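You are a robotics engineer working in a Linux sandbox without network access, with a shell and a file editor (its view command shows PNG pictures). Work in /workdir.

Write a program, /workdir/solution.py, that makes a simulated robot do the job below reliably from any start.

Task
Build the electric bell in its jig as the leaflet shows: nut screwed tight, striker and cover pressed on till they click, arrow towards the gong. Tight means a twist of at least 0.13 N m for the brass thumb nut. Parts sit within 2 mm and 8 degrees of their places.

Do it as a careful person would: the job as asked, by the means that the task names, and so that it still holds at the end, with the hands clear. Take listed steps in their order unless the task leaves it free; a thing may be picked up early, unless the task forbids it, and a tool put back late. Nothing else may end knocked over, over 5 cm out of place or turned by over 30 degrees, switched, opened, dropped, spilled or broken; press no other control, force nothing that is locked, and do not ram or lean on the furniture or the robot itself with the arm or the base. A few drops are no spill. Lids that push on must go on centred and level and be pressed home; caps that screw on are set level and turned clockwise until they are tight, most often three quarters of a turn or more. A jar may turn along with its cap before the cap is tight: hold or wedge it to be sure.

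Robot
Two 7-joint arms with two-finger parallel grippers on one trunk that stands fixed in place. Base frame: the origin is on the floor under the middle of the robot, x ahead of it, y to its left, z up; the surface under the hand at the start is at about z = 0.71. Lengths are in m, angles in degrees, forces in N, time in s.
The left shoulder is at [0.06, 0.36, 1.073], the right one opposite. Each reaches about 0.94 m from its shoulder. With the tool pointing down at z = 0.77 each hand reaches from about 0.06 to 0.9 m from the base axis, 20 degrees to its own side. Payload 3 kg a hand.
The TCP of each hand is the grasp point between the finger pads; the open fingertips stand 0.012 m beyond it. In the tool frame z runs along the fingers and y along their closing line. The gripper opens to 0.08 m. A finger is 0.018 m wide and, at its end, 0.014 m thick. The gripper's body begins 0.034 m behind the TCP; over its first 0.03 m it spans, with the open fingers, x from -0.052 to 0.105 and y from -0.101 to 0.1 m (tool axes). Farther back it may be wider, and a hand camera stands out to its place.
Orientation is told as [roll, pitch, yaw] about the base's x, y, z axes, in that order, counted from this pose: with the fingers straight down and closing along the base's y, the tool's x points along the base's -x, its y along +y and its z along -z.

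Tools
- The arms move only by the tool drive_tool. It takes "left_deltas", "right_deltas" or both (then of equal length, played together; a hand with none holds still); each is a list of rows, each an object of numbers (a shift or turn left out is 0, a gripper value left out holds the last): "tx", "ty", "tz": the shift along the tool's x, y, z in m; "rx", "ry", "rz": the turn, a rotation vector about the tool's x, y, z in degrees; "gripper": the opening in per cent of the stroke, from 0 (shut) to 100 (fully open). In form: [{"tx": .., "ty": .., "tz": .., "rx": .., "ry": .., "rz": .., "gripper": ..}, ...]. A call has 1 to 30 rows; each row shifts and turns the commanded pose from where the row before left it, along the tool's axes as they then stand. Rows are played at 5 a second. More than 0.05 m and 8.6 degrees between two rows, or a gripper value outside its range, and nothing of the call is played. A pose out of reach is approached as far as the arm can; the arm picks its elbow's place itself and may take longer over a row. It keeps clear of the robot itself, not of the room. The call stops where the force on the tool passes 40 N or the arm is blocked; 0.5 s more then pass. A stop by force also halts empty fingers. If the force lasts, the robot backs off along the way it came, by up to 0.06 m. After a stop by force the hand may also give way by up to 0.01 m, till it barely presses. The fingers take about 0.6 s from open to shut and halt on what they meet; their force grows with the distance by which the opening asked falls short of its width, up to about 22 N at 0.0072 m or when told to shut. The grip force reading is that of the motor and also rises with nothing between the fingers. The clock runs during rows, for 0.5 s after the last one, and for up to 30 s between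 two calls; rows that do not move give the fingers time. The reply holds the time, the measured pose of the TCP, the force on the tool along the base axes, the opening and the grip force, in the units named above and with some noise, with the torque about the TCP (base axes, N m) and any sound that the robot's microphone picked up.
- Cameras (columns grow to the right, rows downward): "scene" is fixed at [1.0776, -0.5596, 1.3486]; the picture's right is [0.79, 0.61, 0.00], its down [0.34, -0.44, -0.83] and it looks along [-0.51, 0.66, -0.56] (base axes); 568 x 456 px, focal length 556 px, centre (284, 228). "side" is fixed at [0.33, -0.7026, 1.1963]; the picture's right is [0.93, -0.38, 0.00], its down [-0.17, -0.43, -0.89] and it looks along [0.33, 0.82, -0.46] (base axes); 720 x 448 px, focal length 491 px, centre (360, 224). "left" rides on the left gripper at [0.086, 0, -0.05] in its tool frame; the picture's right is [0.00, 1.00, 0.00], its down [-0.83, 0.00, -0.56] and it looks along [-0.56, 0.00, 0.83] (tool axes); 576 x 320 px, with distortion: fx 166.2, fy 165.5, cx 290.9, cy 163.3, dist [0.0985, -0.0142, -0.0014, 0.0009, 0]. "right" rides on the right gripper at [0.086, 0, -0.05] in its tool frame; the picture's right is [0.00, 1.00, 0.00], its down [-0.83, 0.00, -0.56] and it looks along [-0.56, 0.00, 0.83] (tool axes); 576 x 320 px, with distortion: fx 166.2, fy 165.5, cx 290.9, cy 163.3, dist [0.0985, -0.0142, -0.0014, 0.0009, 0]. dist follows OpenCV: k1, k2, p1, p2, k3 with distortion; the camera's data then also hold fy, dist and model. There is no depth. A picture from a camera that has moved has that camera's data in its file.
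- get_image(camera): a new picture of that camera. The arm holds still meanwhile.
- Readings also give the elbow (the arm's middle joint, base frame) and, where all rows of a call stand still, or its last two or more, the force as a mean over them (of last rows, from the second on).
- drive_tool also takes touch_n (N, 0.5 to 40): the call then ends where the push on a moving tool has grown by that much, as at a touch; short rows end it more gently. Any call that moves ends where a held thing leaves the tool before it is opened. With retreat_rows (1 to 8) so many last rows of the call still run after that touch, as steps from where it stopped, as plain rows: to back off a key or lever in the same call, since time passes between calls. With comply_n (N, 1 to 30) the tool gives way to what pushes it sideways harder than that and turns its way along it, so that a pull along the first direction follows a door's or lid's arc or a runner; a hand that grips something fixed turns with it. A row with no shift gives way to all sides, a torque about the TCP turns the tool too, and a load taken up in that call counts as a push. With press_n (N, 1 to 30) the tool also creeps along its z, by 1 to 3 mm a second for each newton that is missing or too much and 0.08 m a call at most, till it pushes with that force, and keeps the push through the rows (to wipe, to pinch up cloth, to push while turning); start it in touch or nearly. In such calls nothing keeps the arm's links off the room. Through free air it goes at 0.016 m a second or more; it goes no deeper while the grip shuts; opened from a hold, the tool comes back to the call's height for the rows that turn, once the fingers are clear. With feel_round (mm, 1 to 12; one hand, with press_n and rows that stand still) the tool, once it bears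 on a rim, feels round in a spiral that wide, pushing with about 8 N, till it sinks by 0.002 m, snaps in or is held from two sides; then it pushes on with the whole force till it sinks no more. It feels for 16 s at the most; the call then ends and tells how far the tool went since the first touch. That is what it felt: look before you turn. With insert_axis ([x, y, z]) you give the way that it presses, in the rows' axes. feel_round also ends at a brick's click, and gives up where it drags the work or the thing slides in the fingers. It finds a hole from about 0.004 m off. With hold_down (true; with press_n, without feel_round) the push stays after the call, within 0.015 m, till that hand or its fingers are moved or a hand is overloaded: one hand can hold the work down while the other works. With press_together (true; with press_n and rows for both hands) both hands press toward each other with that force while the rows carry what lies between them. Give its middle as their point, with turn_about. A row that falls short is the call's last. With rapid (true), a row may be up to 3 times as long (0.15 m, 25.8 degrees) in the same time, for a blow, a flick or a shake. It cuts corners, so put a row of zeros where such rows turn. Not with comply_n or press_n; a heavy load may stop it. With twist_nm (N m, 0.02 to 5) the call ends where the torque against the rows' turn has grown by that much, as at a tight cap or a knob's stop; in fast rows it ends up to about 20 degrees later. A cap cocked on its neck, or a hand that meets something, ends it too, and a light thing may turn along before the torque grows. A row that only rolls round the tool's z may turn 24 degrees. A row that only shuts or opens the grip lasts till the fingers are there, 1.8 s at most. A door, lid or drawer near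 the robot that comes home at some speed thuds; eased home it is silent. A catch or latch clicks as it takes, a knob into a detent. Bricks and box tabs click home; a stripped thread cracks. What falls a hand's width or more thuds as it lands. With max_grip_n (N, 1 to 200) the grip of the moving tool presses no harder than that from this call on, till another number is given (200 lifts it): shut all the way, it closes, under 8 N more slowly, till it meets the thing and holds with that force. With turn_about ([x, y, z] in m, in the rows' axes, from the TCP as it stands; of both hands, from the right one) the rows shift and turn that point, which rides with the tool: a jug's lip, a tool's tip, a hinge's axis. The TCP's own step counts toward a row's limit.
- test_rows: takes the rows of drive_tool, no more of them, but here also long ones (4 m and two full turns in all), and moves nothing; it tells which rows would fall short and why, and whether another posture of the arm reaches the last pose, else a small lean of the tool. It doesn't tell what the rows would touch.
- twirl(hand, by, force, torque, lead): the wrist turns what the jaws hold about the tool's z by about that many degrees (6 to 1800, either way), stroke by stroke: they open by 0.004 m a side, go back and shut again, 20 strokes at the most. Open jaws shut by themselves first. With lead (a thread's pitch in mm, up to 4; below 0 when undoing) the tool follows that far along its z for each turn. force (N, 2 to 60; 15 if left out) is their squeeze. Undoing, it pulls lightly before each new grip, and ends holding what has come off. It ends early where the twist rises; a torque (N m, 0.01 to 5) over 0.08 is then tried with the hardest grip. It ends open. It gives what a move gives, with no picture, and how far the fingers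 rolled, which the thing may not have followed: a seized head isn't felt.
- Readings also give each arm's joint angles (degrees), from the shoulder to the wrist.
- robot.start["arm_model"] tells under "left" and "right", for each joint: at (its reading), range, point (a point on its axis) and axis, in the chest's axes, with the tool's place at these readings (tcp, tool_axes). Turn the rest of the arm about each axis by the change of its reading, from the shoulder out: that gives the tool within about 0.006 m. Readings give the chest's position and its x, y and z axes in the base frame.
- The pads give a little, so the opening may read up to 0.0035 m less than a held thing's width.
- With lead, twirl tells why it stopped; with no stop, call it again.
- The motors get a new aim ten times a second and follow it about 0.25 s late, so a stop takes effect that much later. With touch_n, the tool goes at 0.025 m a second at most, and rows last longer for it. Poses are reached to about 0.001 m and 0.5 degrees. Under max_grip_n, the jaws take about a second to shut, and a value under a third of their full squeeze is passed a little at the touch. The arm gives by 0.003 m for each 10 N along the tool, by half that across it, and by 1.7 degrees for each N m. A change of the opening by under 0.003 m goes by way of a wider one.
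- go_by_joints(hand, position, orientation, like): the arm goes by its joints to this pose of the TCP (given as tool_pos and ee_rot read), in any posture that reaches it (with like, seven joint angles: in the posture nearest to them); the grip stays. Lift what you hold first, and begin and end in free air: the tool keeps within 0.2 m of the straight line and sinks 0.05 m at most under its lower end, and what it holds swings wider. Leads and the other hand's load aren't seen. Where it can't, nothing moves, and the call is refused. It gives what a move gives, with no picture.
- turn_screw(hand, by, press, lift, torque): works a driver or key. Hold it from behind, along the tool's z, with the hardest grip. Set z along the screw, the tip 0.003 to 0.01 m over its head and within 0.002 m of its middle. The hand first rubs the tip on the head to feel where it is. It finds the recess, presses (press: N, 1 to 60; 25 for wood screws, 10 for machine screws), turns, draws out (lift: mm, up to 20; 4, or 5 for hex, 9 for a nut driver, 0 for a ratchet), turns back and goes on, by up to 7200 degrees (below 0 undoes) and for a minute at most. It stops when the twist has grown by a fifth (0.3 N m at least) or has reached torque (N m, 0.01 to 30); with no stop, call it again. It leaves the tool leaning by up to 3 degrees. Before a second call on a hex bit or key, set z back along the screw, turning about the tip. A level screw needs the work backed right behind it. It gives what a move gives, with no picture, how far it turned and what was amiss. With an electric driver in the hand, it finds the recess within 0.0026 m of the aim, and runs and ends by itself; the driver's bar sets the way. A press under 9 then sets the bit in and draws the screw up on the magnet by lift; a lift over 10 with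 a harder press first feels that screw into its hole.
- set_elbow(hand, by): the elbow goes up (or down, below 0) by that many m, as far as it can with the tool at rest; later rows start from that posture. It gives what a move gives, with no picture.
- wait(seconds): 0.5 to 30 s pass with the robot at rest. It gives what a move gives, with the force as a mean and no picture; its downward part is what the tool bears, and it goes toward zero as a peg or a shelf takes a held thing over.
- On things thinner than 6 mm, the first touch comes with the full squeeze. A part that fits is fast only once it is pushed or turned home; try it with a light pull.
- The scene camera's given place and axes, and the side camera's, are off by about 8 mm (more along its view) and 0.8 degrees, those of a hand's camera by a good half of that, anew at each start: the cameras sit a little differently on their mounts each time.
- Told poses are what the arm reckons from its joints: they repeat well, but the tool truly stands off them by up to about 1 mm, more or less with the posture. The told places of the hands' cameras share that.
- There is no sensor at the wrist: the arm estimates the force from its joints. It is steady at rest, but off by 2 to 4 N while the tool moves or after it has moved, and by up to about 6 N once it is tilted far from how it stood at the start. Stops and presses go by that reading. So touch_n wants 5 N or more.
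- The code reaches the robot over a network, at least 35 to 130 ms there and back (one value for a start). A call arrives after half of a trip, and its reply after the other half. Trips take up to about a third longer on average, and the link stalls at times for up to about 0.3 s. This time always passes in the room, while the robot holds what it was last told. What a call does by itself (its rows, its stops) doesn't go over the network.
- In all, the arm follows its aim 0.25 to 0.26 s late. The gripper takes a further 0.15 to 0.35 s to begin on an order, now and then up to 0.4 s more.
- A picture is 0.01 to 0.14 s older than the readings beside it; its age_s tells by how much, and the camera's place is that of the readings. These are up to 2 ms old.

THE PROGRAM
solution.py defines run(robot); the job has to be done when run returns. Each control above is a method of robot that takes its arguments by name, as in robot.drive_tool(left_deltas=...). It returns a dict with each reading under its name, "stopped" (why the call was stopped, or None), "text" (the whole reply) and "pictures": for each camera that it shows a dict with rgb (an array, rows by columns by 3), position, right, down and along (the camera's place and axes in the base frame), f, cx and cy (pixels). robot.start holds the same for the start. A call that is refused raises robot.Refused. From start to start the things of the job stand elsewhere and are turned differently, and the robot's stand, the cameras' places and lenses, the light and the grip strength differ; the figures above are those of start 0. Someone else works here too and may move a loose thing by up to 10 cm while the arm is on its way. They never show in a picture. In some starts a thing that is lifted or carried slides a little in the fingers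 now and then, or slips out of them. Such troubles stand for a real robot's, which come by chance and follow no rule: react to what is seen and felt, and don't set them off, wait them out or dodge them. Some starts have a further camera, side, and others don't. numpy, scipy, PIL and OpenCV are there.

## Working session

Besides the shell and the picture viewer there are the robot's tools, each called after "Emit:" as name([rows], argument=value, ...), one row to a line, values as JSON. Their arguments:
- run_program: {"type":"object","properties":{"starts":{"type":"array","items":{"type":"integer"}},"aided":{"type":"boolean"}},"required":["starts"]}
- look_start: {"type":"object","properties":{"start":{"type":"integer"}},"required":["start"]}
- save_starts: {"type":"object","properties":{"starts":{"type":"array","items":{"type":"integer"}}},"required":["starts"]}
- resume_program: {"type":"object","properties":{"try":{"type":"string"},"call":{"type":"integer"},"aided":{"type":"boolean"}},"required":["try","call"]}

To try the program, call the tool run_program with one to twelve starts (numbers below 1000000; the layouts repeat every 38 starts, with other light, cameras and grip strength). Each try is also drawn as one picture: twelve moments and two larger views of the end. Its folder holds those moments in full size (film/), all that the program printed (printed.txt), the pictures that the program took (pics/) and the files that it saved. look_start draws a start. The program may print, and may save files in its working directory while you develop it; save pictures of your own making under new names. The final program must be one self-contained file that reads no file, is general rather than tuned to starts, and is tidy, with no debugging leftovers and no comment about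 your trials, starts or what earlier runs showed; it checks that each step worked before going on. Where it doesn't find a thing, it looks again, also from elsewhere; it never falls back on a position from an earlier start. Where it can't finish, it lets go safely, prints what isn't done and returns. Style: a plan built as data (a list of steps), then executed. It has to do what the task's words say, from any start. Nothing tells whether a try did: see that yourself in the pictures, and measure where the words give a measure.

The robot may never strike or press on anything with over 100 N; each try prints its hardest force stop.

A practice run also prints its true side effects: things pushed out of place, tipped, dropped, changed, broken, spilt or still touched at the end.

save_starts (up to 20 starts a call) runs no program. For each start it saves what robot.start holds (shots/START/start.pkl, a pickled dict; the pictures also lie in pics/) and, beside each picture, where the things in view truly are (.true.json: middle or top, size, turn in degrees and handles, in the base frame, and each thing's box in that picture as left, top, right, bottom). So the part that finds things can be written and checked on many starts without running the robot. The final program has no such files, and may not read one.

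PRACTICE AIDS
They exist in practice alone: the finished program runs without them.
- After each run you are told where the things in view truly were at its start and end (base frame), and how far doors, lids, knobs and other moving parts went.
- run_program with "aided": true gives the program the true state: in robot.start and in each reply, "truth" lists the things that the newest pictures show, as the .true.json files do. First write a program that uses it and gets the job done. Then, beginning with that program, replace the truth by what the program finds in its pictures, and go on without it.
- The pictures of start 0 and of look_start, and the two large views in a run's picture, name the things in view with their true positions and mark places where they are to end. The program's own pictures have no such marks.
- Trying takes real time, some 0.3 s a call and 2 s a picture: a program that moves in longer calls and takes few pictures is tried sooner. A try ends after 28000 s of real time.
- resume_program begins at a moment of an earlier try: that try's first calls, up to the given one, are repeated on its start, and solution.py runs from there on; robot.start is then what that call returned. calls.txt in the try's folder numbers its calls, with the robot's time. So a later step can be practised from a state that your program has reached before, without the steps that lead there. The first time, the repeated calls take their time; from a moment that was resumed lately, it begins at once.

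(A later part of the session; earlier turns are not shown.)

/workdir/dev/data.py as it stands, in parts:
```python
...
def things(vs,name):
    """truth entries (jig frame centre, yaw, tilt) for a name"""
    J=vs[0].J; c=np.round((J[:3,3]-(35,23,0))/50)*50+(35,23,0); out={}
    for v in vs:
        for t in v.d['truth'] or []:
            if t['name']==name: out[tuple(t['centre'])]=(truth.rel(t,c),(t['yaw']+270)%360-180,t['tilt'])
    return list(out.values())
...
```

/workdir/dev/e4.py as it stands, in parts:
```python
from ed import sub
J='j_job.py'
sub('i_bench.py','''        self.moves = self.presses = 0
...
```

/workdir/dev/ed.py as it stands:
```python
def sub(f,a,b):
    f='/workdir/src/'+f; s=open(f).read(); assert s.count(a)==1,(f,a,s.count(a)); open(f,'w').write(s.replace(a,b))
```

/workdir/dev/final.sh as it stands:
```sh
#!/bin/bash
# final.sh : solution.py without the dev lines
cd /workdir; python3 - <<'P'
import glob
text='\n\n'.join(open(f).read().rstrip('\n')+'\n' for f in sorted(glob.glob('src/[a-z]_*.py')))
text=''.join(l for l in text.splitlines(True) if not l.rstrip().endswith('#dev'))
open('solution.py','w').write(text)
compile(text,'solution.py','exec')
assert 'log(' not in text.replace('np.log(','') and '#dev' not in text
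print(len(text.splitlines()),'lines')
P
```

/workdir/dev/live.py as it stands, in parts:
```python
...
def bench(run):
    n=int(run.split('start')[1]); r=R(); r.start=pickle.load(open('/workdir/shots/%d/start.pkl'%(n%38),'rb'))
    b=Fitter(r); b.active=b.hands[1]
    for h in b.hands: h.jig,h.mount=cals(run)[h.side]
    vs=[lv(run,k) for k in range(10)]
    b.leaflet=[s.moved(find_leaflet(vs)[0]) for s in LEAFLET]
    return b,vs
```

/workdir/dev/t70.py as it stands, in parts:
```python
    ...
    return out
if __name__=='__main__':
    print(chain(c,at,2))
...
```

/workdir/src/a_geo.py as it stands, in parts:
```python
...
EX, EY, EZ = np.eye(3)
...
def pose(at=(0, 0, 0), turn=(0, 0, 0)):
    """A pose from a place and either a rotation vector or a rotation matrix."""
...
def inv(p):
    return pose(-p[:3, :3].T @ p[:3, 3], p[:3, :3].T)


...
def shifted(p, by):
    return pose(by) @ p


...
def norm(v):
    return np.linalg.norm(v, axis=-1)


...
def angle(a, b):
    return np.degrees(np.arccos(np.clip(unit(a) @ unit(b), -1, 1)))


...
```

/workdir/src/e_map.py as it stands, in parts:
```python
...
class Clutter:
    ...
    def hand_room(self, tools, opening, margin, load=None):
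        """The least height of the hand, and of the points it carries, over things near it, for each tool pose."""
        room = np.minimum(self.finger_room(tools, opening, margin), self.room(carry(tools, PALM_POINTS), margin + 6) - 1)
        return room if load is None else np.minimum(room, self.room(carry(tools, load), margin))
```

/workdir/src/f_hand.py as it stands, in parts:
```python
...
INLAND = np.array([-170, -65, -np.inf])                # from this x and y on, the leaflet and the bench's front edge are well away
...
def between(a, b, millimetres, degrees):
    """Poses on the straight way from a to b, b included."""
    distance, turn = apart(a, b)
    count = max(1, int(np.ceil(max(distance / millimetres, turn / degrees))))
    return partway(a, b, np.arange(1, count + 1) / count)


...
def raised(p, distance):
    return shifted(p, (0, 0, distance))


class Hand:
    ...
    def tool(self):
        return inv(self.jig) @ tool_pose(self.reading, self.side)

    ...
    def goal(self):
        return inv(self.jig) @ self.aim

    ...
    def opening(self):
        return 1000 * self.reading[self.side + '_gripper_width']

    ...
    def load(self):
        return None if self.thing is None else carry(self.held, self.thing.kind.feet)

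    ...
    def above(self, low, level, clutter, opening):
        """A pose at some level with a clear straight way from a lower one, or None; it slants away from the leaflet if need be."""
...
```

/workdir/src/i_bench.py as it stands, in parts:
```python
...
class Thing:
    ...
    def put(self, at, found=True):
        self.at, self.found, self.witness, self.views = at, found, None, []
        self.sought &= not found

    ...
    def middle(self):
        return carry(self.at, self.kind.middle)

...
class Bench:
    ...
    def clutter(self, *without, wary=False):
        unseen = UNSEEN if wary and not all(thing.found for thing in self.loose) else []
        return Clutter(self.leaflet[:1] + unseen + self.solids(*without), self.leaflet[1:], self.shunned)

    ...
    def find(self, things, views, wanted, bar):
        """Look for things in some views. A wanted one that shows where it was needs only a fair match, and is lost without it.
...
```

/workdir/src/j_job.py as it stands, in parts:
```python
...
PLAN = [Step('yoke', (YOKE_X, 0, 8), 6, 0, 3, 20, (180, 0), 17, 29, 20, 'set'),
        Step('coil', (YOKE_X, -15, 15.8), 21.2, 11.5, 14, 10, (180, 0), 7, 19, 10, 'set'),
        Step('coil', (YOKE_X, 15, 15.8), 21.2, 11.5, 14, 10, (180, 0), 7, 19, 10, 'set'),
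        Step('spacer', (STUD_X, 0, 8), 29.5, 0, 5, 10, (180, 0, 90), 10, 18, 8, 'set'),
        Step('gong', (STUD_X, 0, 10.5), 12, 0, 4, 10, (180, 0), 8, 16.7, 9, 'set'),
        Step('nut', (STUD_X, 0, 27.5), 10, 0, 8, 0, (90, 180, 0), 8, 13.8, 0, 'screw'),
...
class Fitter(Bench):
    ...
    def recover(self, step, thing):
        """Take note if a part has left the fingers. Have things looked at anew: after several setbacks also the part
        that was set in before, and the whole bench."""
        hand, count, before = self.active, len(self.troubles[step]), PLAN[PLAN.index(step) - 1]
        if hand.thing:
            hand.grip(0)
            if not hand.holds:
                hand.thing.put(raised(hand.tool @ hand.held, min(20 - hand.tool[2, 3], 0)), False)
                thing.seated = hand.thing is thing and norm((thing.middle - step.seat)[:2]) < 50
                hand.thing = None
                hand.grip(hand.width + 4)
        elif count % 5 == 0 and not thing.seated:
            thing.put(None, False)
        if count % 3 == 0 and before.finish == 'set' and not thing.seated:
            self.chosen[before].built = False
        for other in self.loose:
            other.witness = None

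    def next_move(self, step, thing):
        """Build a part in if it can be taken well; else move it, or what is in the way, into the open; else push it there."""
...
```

```bash
cd /workdir/dev; cat > t71.py <<'E'
from live import *
run='026_start24'
b,vs=bench(run)
b.find(b.things,vs,b.things,0.25)
for t in b.things: print(t.kind.name, t.found and t.middle.round(1), t.found and round(angle(t.at[:3,2],EZ)))
pickle.dump([(t.at,t.found) for t in b.things],open('/tmp/s24.pkl','wb'))
E
time python3 t71.py; cat ../src/b_kit.py | head -80
```

```text
cover [262.6 -51.3  21.4] 18
tape [139.1 190.8  -9.9] 0
gong [ 116.9 -105.4    7.4] 30
coil [-206.5 -118.4   -5. ] 0
coil [-249.8 -118.2   -5.3] 0
striker [-0.7 93.7  0.6] 2
nut [ -51.  -124.4   -7.7] 0
spacer [285.1  23.1  -5.7] 0
yoke [-123.5  136.5   -0.2] 0
# ---------------------------------------------------------------- the kit, the bench and the hand
# The jig's frame has its origin under the middle of the bell's base, on top of the board;
# x runs towards the gong, y away from the robot. A part's frame lies parallel to it once the part is built in.

BENCH_Z = -15
STUD_X, YOKE_X, PILLAR_X, COVER_X = 36, -29.3, -56.3, -39.3
TIP = 11.85


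def dot(material, radius, z, at=(0, 0)):
    return lathe(material, [(radius, z), (radius, z + (0.06 if z else -0.06))], at, 16)


def rim(material, outer, inner, zs):
    """A rectangular frame, as four mitred bars."""
    (a, b), (c, d) = outer, inner
    return (mirrored(prism(material, [(-a, b), (a, b), (c, d), (-c, d)], zs))
            + [prism(material, [(s * a, -b), (s * a, b), (s * c, d), (s * c, -d)], zs) for s in (1, -1)])


BENCH = [box('wood', (-700, 480), (-135, 700), (BENCH_Z - 30, BENCH_Z))]
BOARD = [box('board', (-250, 250), (-100, 100), (BENCH_Z, 0))]
FITTINGS = (rim('white', (83.8, 48.8), (76.7, 41.6), (0, 6.6))
            + [box('white', (-45, 45), (-95, -81), (0, 0.1)), box('white', (-209, -193), (-1.3, 41.9), (0, 12.7))]
            + [lathe('steel', [(3, 0), (3, 2), (1.5, 4)], at, 8) for at in ((-203, -52), (-136, -52), (224, -52), (224, 45))])
PILLAR = [box('black', (PILLAR_X - 5.7, PILLAR_X + 5.7), (-15.7, 15.7), (8, 38))]
BASE = ([box('black', (-75, 75), (-40, 40), (0, 8)),
         lathe('steel', [(3.7, 8), (3.7, 26)], (STUD_X, 0), 12), lathe('steel', [(2.5, 26), (2.5, 37.5)], (STUD_X, 0), 12)]
        + PILLAR + mirrored(lathe('steel', [(1.8, 38), (1.8, 44.5)], (PILLAR_X, 9), 12))
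        + mirrored(lathe('brass', [(3.5, 8), (3.5, 11)], (66.2, 31.1), 12))
        + mirrored(box('black', (YOKE_X - 8.4, YOKE_X + 8.4), (10, 25.5), (8, 14))))
FURNITURE = [box('card', (-97, 97), (-120, 120), (0, 142)).moved(pose((-383, 268, BENCH_Z), (0, 0, 4))),
             box('machine', (-270, 300), (250, 700), (BENCH_Z, 80)),
             box('machine', (-340, 300), (335, 700), (BENCH_Z, 245)),
             box('machine', (-700, -300), (345, 700), (BENCH_Z, 480)),
             box('machine', (-340, 300), (520, 700), (BENCH_Z, 480))]
LEAFLET = [box('plate', (-210, 210), (-96, 96.5), (0, 1.7)),
           Solid('card', [(x, y, z) for x in (-210, 210) for y, z in ((-96, 3), (-93, 2), (46, 265), (49, 263))]),
           Solid('card', [(x, y, z) for x in (-127, 127) for y, z in ((-92, 2), (95, 2), (15, 200))])]
LANDMARKS = Shape(rim('print', (83.8, 48.8), (76.9, 41.55), (6.5, 6.6)) + [box('board', (-250, 250), (-100, 100), (-0.1, 0))], 3)

YOKE = ([box('steel', (-5.8, 5.8), (-22.85, 22.85), (0, 7.8))]
        + mirrored(Solid('iron', [(i * r, 15 + j * r, z) for i in (1, -1) for j in (1, -1)
                                  for r, z in ((3.5, 7.8), (3.5, 27), (2.3, 29))])))
FLANGE = [(i * x, j * y) for i in (1, -1) for j in (1, -1) for x, y in ((12.4, 2), (12.1, 6), (9.8, 9.8), (5.9, 11.9))]
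COIL = [prism('flange', FLANGE, (0, 1)), prism('flange', FLANGE, (18, 19)), lathe('copper', [(9.3, 1), (9.3, 18)]),
        box('label', (-12, 12), (-5.6, 5.6), (19, 19.04)),
        box('hole', (-3.65, 3.65), (-3.65, 3.65), (19.04, 19.1)), box('hole', (-3.65, 3.65), (-3.65, 3.65), (-0.06, 0))]
SPACER = [lathe('white', [(8.9, 0), (8.9, 18)]), dot('bore', 4.2, 0), dot('bore', 4.2, 18)]
GONG = [lathe('mirror', [(28.9, 0), (28.9, 5), (27.4, 12.7)], sides=36),
        lathe('chrome', [(27.3, 12.7), (25.3, 14.4), (17, 15.9), (10, 16.7), (5, 17)], sides=36), dot('hole', 4, 17)]
NUT = [lathe('brass', [(10, 0), (10, 11.3), (7.6, 13.8)]), dot('hole', 3.1, 0)]
STRIKER = ([box('brass', (-5.9, 5.9), (-15.9, 15.9), (0, 11.6)), box('steel', (5.9, 15.4), (-7, 7), (1.9, 2.3)),
            box('steel', (15.4, 39.2), (-21, 21), (2, 3.4)), box('steel', (39.2, 71), (-0.6, 0.6), (2.6, 3.8)),
            lathe('brass', [(3.2 * np.cos(t), 3.2 * np.sin(t) - 7.6) for t in np.radians([-72, -36, 0, 36, 72])], (70.9, 0), 12)]
           + mirrored(dot('hole', 2.35, 11.6, (0, 9))) + mirrored(dot('hole', 2.35, 0, (0, 9))))
COVER = [box('red', (-28.9, 28.9), (-34.5, 34.5), (0, 46.9)), box('print', (-21.1, 5.2), (-6.7, 6.7), (46.9, 46.96)),
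         prism('print', [(11.9, 8.5), (11.9, -8.5), (24.5, 0)], (46.9, 46.96)), box('slot', (28.9, 28.96), (-3.6, 3.6), (0, 36.8))]
TAPE = [prism('tape', [(r * np.cos(t), r * np.sin(t)) for r in (38, 46) for t in np.radians([a, a + 15])], (0, 8))
        for a in range(0, 360, 15)]

PALM = [Solid('hand', [(i * x, j * y, z) for i in (1, -1) for j in (1, -1)
                       for x, y, z in ((15, 92, -34), (20, 101, -45), (24, 101, -110), (32, 30, -75), (32, 30, -110))]),
        box('hand', (-52, -30), (-16, 16), (-84, -41)),
        Solid('hand', [(x, y, z) for y in (-17, 17) for x, z in ((86, -41), (109, -64), (87, -86), (65, -58), (28, -95))]),
        lathe('hand', [(46, -95), (46, -160)], sides=12), box('hand', (-34, 34), (-97, 97), (-148, -105))]
FINGER = [box('hand', (-9, 9), (0, 14.5), (-6.5, TIP)),
          Solid('hand', [(i * x, y, z) for i in (1, -1) for x, y, z in ((9, 9, -6.5), (9, 17, -6.5), (11, 10, -34), (11, 27, -34))])]
PADS = Shape(mirrored(box('pad', (-9.4, 9.4), (40.4, 49.1), (-5.8, 8.5))))
real	1m2.388s
user	1m6.276s
sys	0m0.234s
```

```bash
cd /workdir/dev; cat > t72.py <<'E'
from live import *
run='026_start24'
def scene():
    b,vs=bench(run)
    for t,(at,f) in zip(b.things,pickle.load(open('/tmp/s24.pkl','rb'))): t.put(at,f)
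    y=b.things[8]; y.put(pose(PLAN[0].seat)); y.seated=y.built=True
    return b
if __name__=='__main__':
    b=scene(); c=b.things[3]
    print([s.corners.min(0).round() for s in b.leaflet],[s.corners.max(0).round() for s in b.leaflet])
    b.active=b.hands[0]
    m=b.next_move(PLAN[1],c); print(m.action.__name__,m.hand.side,[float(m.first[k]) for k in ('cost','width','gap','turn','lean','aside')])
    h=m.hand; at=c.at; tool=at@m.first['pose']; print(tool.round(2)); h.aim=h.jig@tool; h.thing=c; h.held=inv(m.first['pose']); c.put(at,False)
    h.reading=dict(h.reading); h.reading[h.side+'_gripper_width']=22.9/1000
    cl=b.clutter()
    inwards = np.maximum(INLAND - h.goal[:3, 3], 0); print(inwards)
    for shift, up in product((inwards, inwards * EY, inwards * EX), (10, 22, 35)):
        low=h.above(h.goal,h.goal[2,3]+up,cl,h.opening)
        way = [] if low is None else between(low, shifted(low, shift), 5, 8)
        print(shift,up,None if low is None else (low-tool)[:3,3], way and cl.hand_room(np.array(way), h.opening, 3, h.load).round())
E
time python3 t72.py
```

```text
[array([-706.,  -95.,  -16.]), array([-706.,  -95.,  -14.]), array([-623.,  -90.,  -13.])] [array([-284.,  103.,  -13.]), array([-285.,   55.,  251.]), array([-367.,  100.,  185.])]
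shift right [1.6800677560154038, 26.04309939788957, 8.0, 15.0, -10.0, 6.0]
[[  -0.42    0.91    0.07 -204.36]
 [   0.89    0.43   -0.16 -122.93]
 [  -0.17   -0.     -0.98    0.9 ]
 [   0.      0.      0.      1.  ]]
[34.36 57.93  0.  ]
[34.36 57.93  0.  ] 10 [-0.  0. 10.] [-5. -5. -5. -5. -5. -5. -5. -5. -5. -5. -5. -5. -5. -5.]
[34.36 57.93  0.  ] 22 [-0.  0. 22.] [7. 7. 7. 7. 7. 7. 7. 7. 7. 7. 7. 7. 7. 7.]
[34.36 57.93  0.  ] 35 [-0.  0. 35.] [20. 20. 20. 20. 20. 20. 20. 20. 20. 20. 20. 20. 20. 20.]
[ 0.   57.93  0.  ] 10 [-0.  0. 10.] [ -5.  -5.  -5.  -5.  -5.  -5.  -5.  -5.  -5.  -8.  -9. -12.]
[ 0.   57.93  0.  ] 22 [-0.  0. 22.] [7. 7. 7. 7. 7. 7. 7. 7. 7. 4. 3. 3.]
[ 0.   57.93  0.  ] 35 [-0.  0. 35.] [20. 20. 20. 20. 20. 20. 20. 20. 20. 17. 16. 16.]
[34.36  0.    0.  ] 10 [-0.  0. 10.] [10. 10. 10. 10. 10. 10. 10.]
[34.36  0.    0.  ] 22 [-0.  0. 22.] [22. 22. 22. 22. 22. 22. 22.]
[34.36  0.    0.  ] 35 [-0.  0. 35.] [35. 35. 35. 35. 35. 35. 35.]
real	0m20.254s
user	0m26.398s
sys	0m0.245s
```

```bash
cd /workdir/dev; python3 - <<'E'
from ed import sub
sub('j_job.py','''                hand.thing.put(raised(hand.tool @ hand.held, min(20 - hand.tool[2, 3], 0)), False)
                thing.seated = hand.thing is thing and norm((thing.middle - step.seat)[:2]) < 50
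                hand.thing = None
''','''                fallen, hand.thing = hand.thing, None
                fallen.put(raised(hand.tool @ hand.held, min(20 - hand.tool[2, 3], 0)), False)
                fallen.seated = any(part is fallen and norm((part.middle - its.seat)[:2]) < 50 for its, part in self.chosen.items())
''')
E
cd ..; ls runs/026_start33
```

```text
calls.txt
film
film.png
h013.pkl
h022.pkl
h028.pkl
h034.pkl
h040.pkl
h046.pkl
h052.pkl
h061.pkl
log.txt
pics
printed.txt
solution.py
v000.pkl
v001.pkl
v002.pkl
v003.pkl
v004.pkl
v005.pkl
v006.pkl
v007.pkl
v008.pkl
v009.pkl
v010.pkl
v011.pkl
v012.pkl
v013.pkl
v014.pkl
v015.pkl
v016.pkl
v017.pkl
v018.pkl
v019.pkl
v020.pkl
v021.pkl
v022.pkl
v023.pkl
v024.pkl
v025.pkl
v026.pkl
v027.pkl
v028.pkl
v029.pkl
v030.pkl
v031.pkl
v032.pkl
v033.pkl
v034.pkl
v035.pkl
v036.pkl
v037.pkl
v038.pkl
v039.pkl
v040.pkl
v041.pkl
v042.pkl
v043.pkl
v044.pkl
v045.pkl
v046.pkl
v047.pkl
v048.pkl
v049.pkl
v050.pkl
v051.pkl
v052.pkl
v053.pkl
v054.pkl
v055.pkl
v056.pkl
v057.pkl
v058.pkl
v059.pkl
v060.pkl
v061.pkl
v062.pkl
v063.pkl
v064.pkl
v065.pkl
```

```bash
cd /workdir; dev/final.sh; python3 dev/tidy.py; python3 -m pyflakes solution.py 2>/dev/null | head; grep -n '#' solution.py | grep -iv '# ---' | cut -c1-200 | head -70; cp solution.py dev/final_4.py; free -m; nproc
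```

```text
2115 lines
101:STANDS_OUT = {'print': 1, 'plate': 1, 'hole': -1, 'pad': -1}      # always lighter, or darker, than their surround
232:# The jig's frame has its origin under the middle of the bell's base, on top of the board;
233:# x runs towards the gong, y away from the robot. A part's frame lies parallel to it once the part is built in.
323:        self.sense = np.sign(self.axes[6] @ self.tool[:3, 2])          # the arms are mirror images
376:FINE = 64                                              # slopes of brightness are kept in such fractions of a level
513:PLAY = np.diag([0.3 ** 2] * 3 + [0.06 ** 2] * 3)       # how far a told pose may be off, mm and degrees squared
637:FOREARM = (310, 0), (230, 0), (160, 40), (80, 68), (0, 78), (0, 0)       # balls that fill it: how far back and aside
638:CRUISE = 85                                            # the tool's least height on longer ways
639:INLAND = np.array([-170, -65, -np.inf])                # from this x and y on, the leaflet and the bench's front edge are well away
640:READY = pose((600, 0, 1100)) @ DOWN                    # high over the bench, in the robot's frame
641:OTHER_ARM = 305                                        # the wrist keeps this far from the other shoulder, seen from above
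642:GIVE = 0.3                                             # how far the arm gives for each newton
684:        self.thing = self.held = None                     # what it carries, and that thing's pose in the tool's frame
685:        self.width = 0                                    # the opening with which it took hold
730:            self.aim, = partway(aims[-1], self.aim, [0.35])               # the arm's steady error is learnt bit by bit
921:# Colours are taken against the board's: lightness, warmth (red over blue) and tint (green over both), as logarithms.
922:# Each row: lightness and its spread, warmth and its spread, tint, its growth with warmth and its spread.
935:SLANTS = 8                                             # directions of edges that are told apart
1231:# Faces that the pads can pinch: a frame in the part, turns of the closing line from that frame's y, half the faces'
1232:# width, their lower and upper end, and whether the part can be built in when held there.
1315:APPROACH = 45                                          # the hand comes at a part from this far back
1357:RIGHTS_ITSELF = {'yoke': 17, 'coil': 26, 'spacer': 22, 'nut': 28, 'gong': 25, 'striker': 12, 'cover': 20}   # from such a tilt
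1517:# Each hand's round of views: the spot looked at, the heading, the lean and the distance.
1522:UNSEEN = [box('any', (-300, 350), (-150, 200), (0, 50))]               # where a thing that isn't found may be
1534:        self.felt = np.inf                                # how far from its seat's height the fingertips found it
1555:        # Till the leaflet is found, all the room in which it may stand counts as taken.
1736:# seat: the part's place in the jig's frame. rise: how far over it the part is free of what it goes on.
1737:# short: how far over it the fingers let go. enough: a part that has come down this far is well on.
1738:# lean, facings, gap: how far the hand may lean there, how the wrist may be turned, and by how much the fingers open.
1739:# top, spread: the height at which fingertips can press on the part, and their opening for that.
1749:ACTIONS, SETBACKS = 250, 15                            # at most so many in all, and so many in one step
1750:PITCH, THREAD_TURNS, TIGHT = 1, 5.5, (0.18, 0.18, 0.18, 0.16, 0.16, 0.14, 0.14, 0.14)      # mm, turns, N m asked for in turn
1779:        self.mishaps = Setback, robot.Refused, ValueError      # the last: a fit or a search with nothing to go by
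1780:        self.chosen = {}                                       # the part that each step works with
1781:        self.troubles = {step: [] for step in PLAN}            # what has gone wrong in it, and with which hand
               total        used        free      shared  buff/cache   available
Mem:            3984         360        3178          13         697        3624
Swap:              0           0           0
2
```

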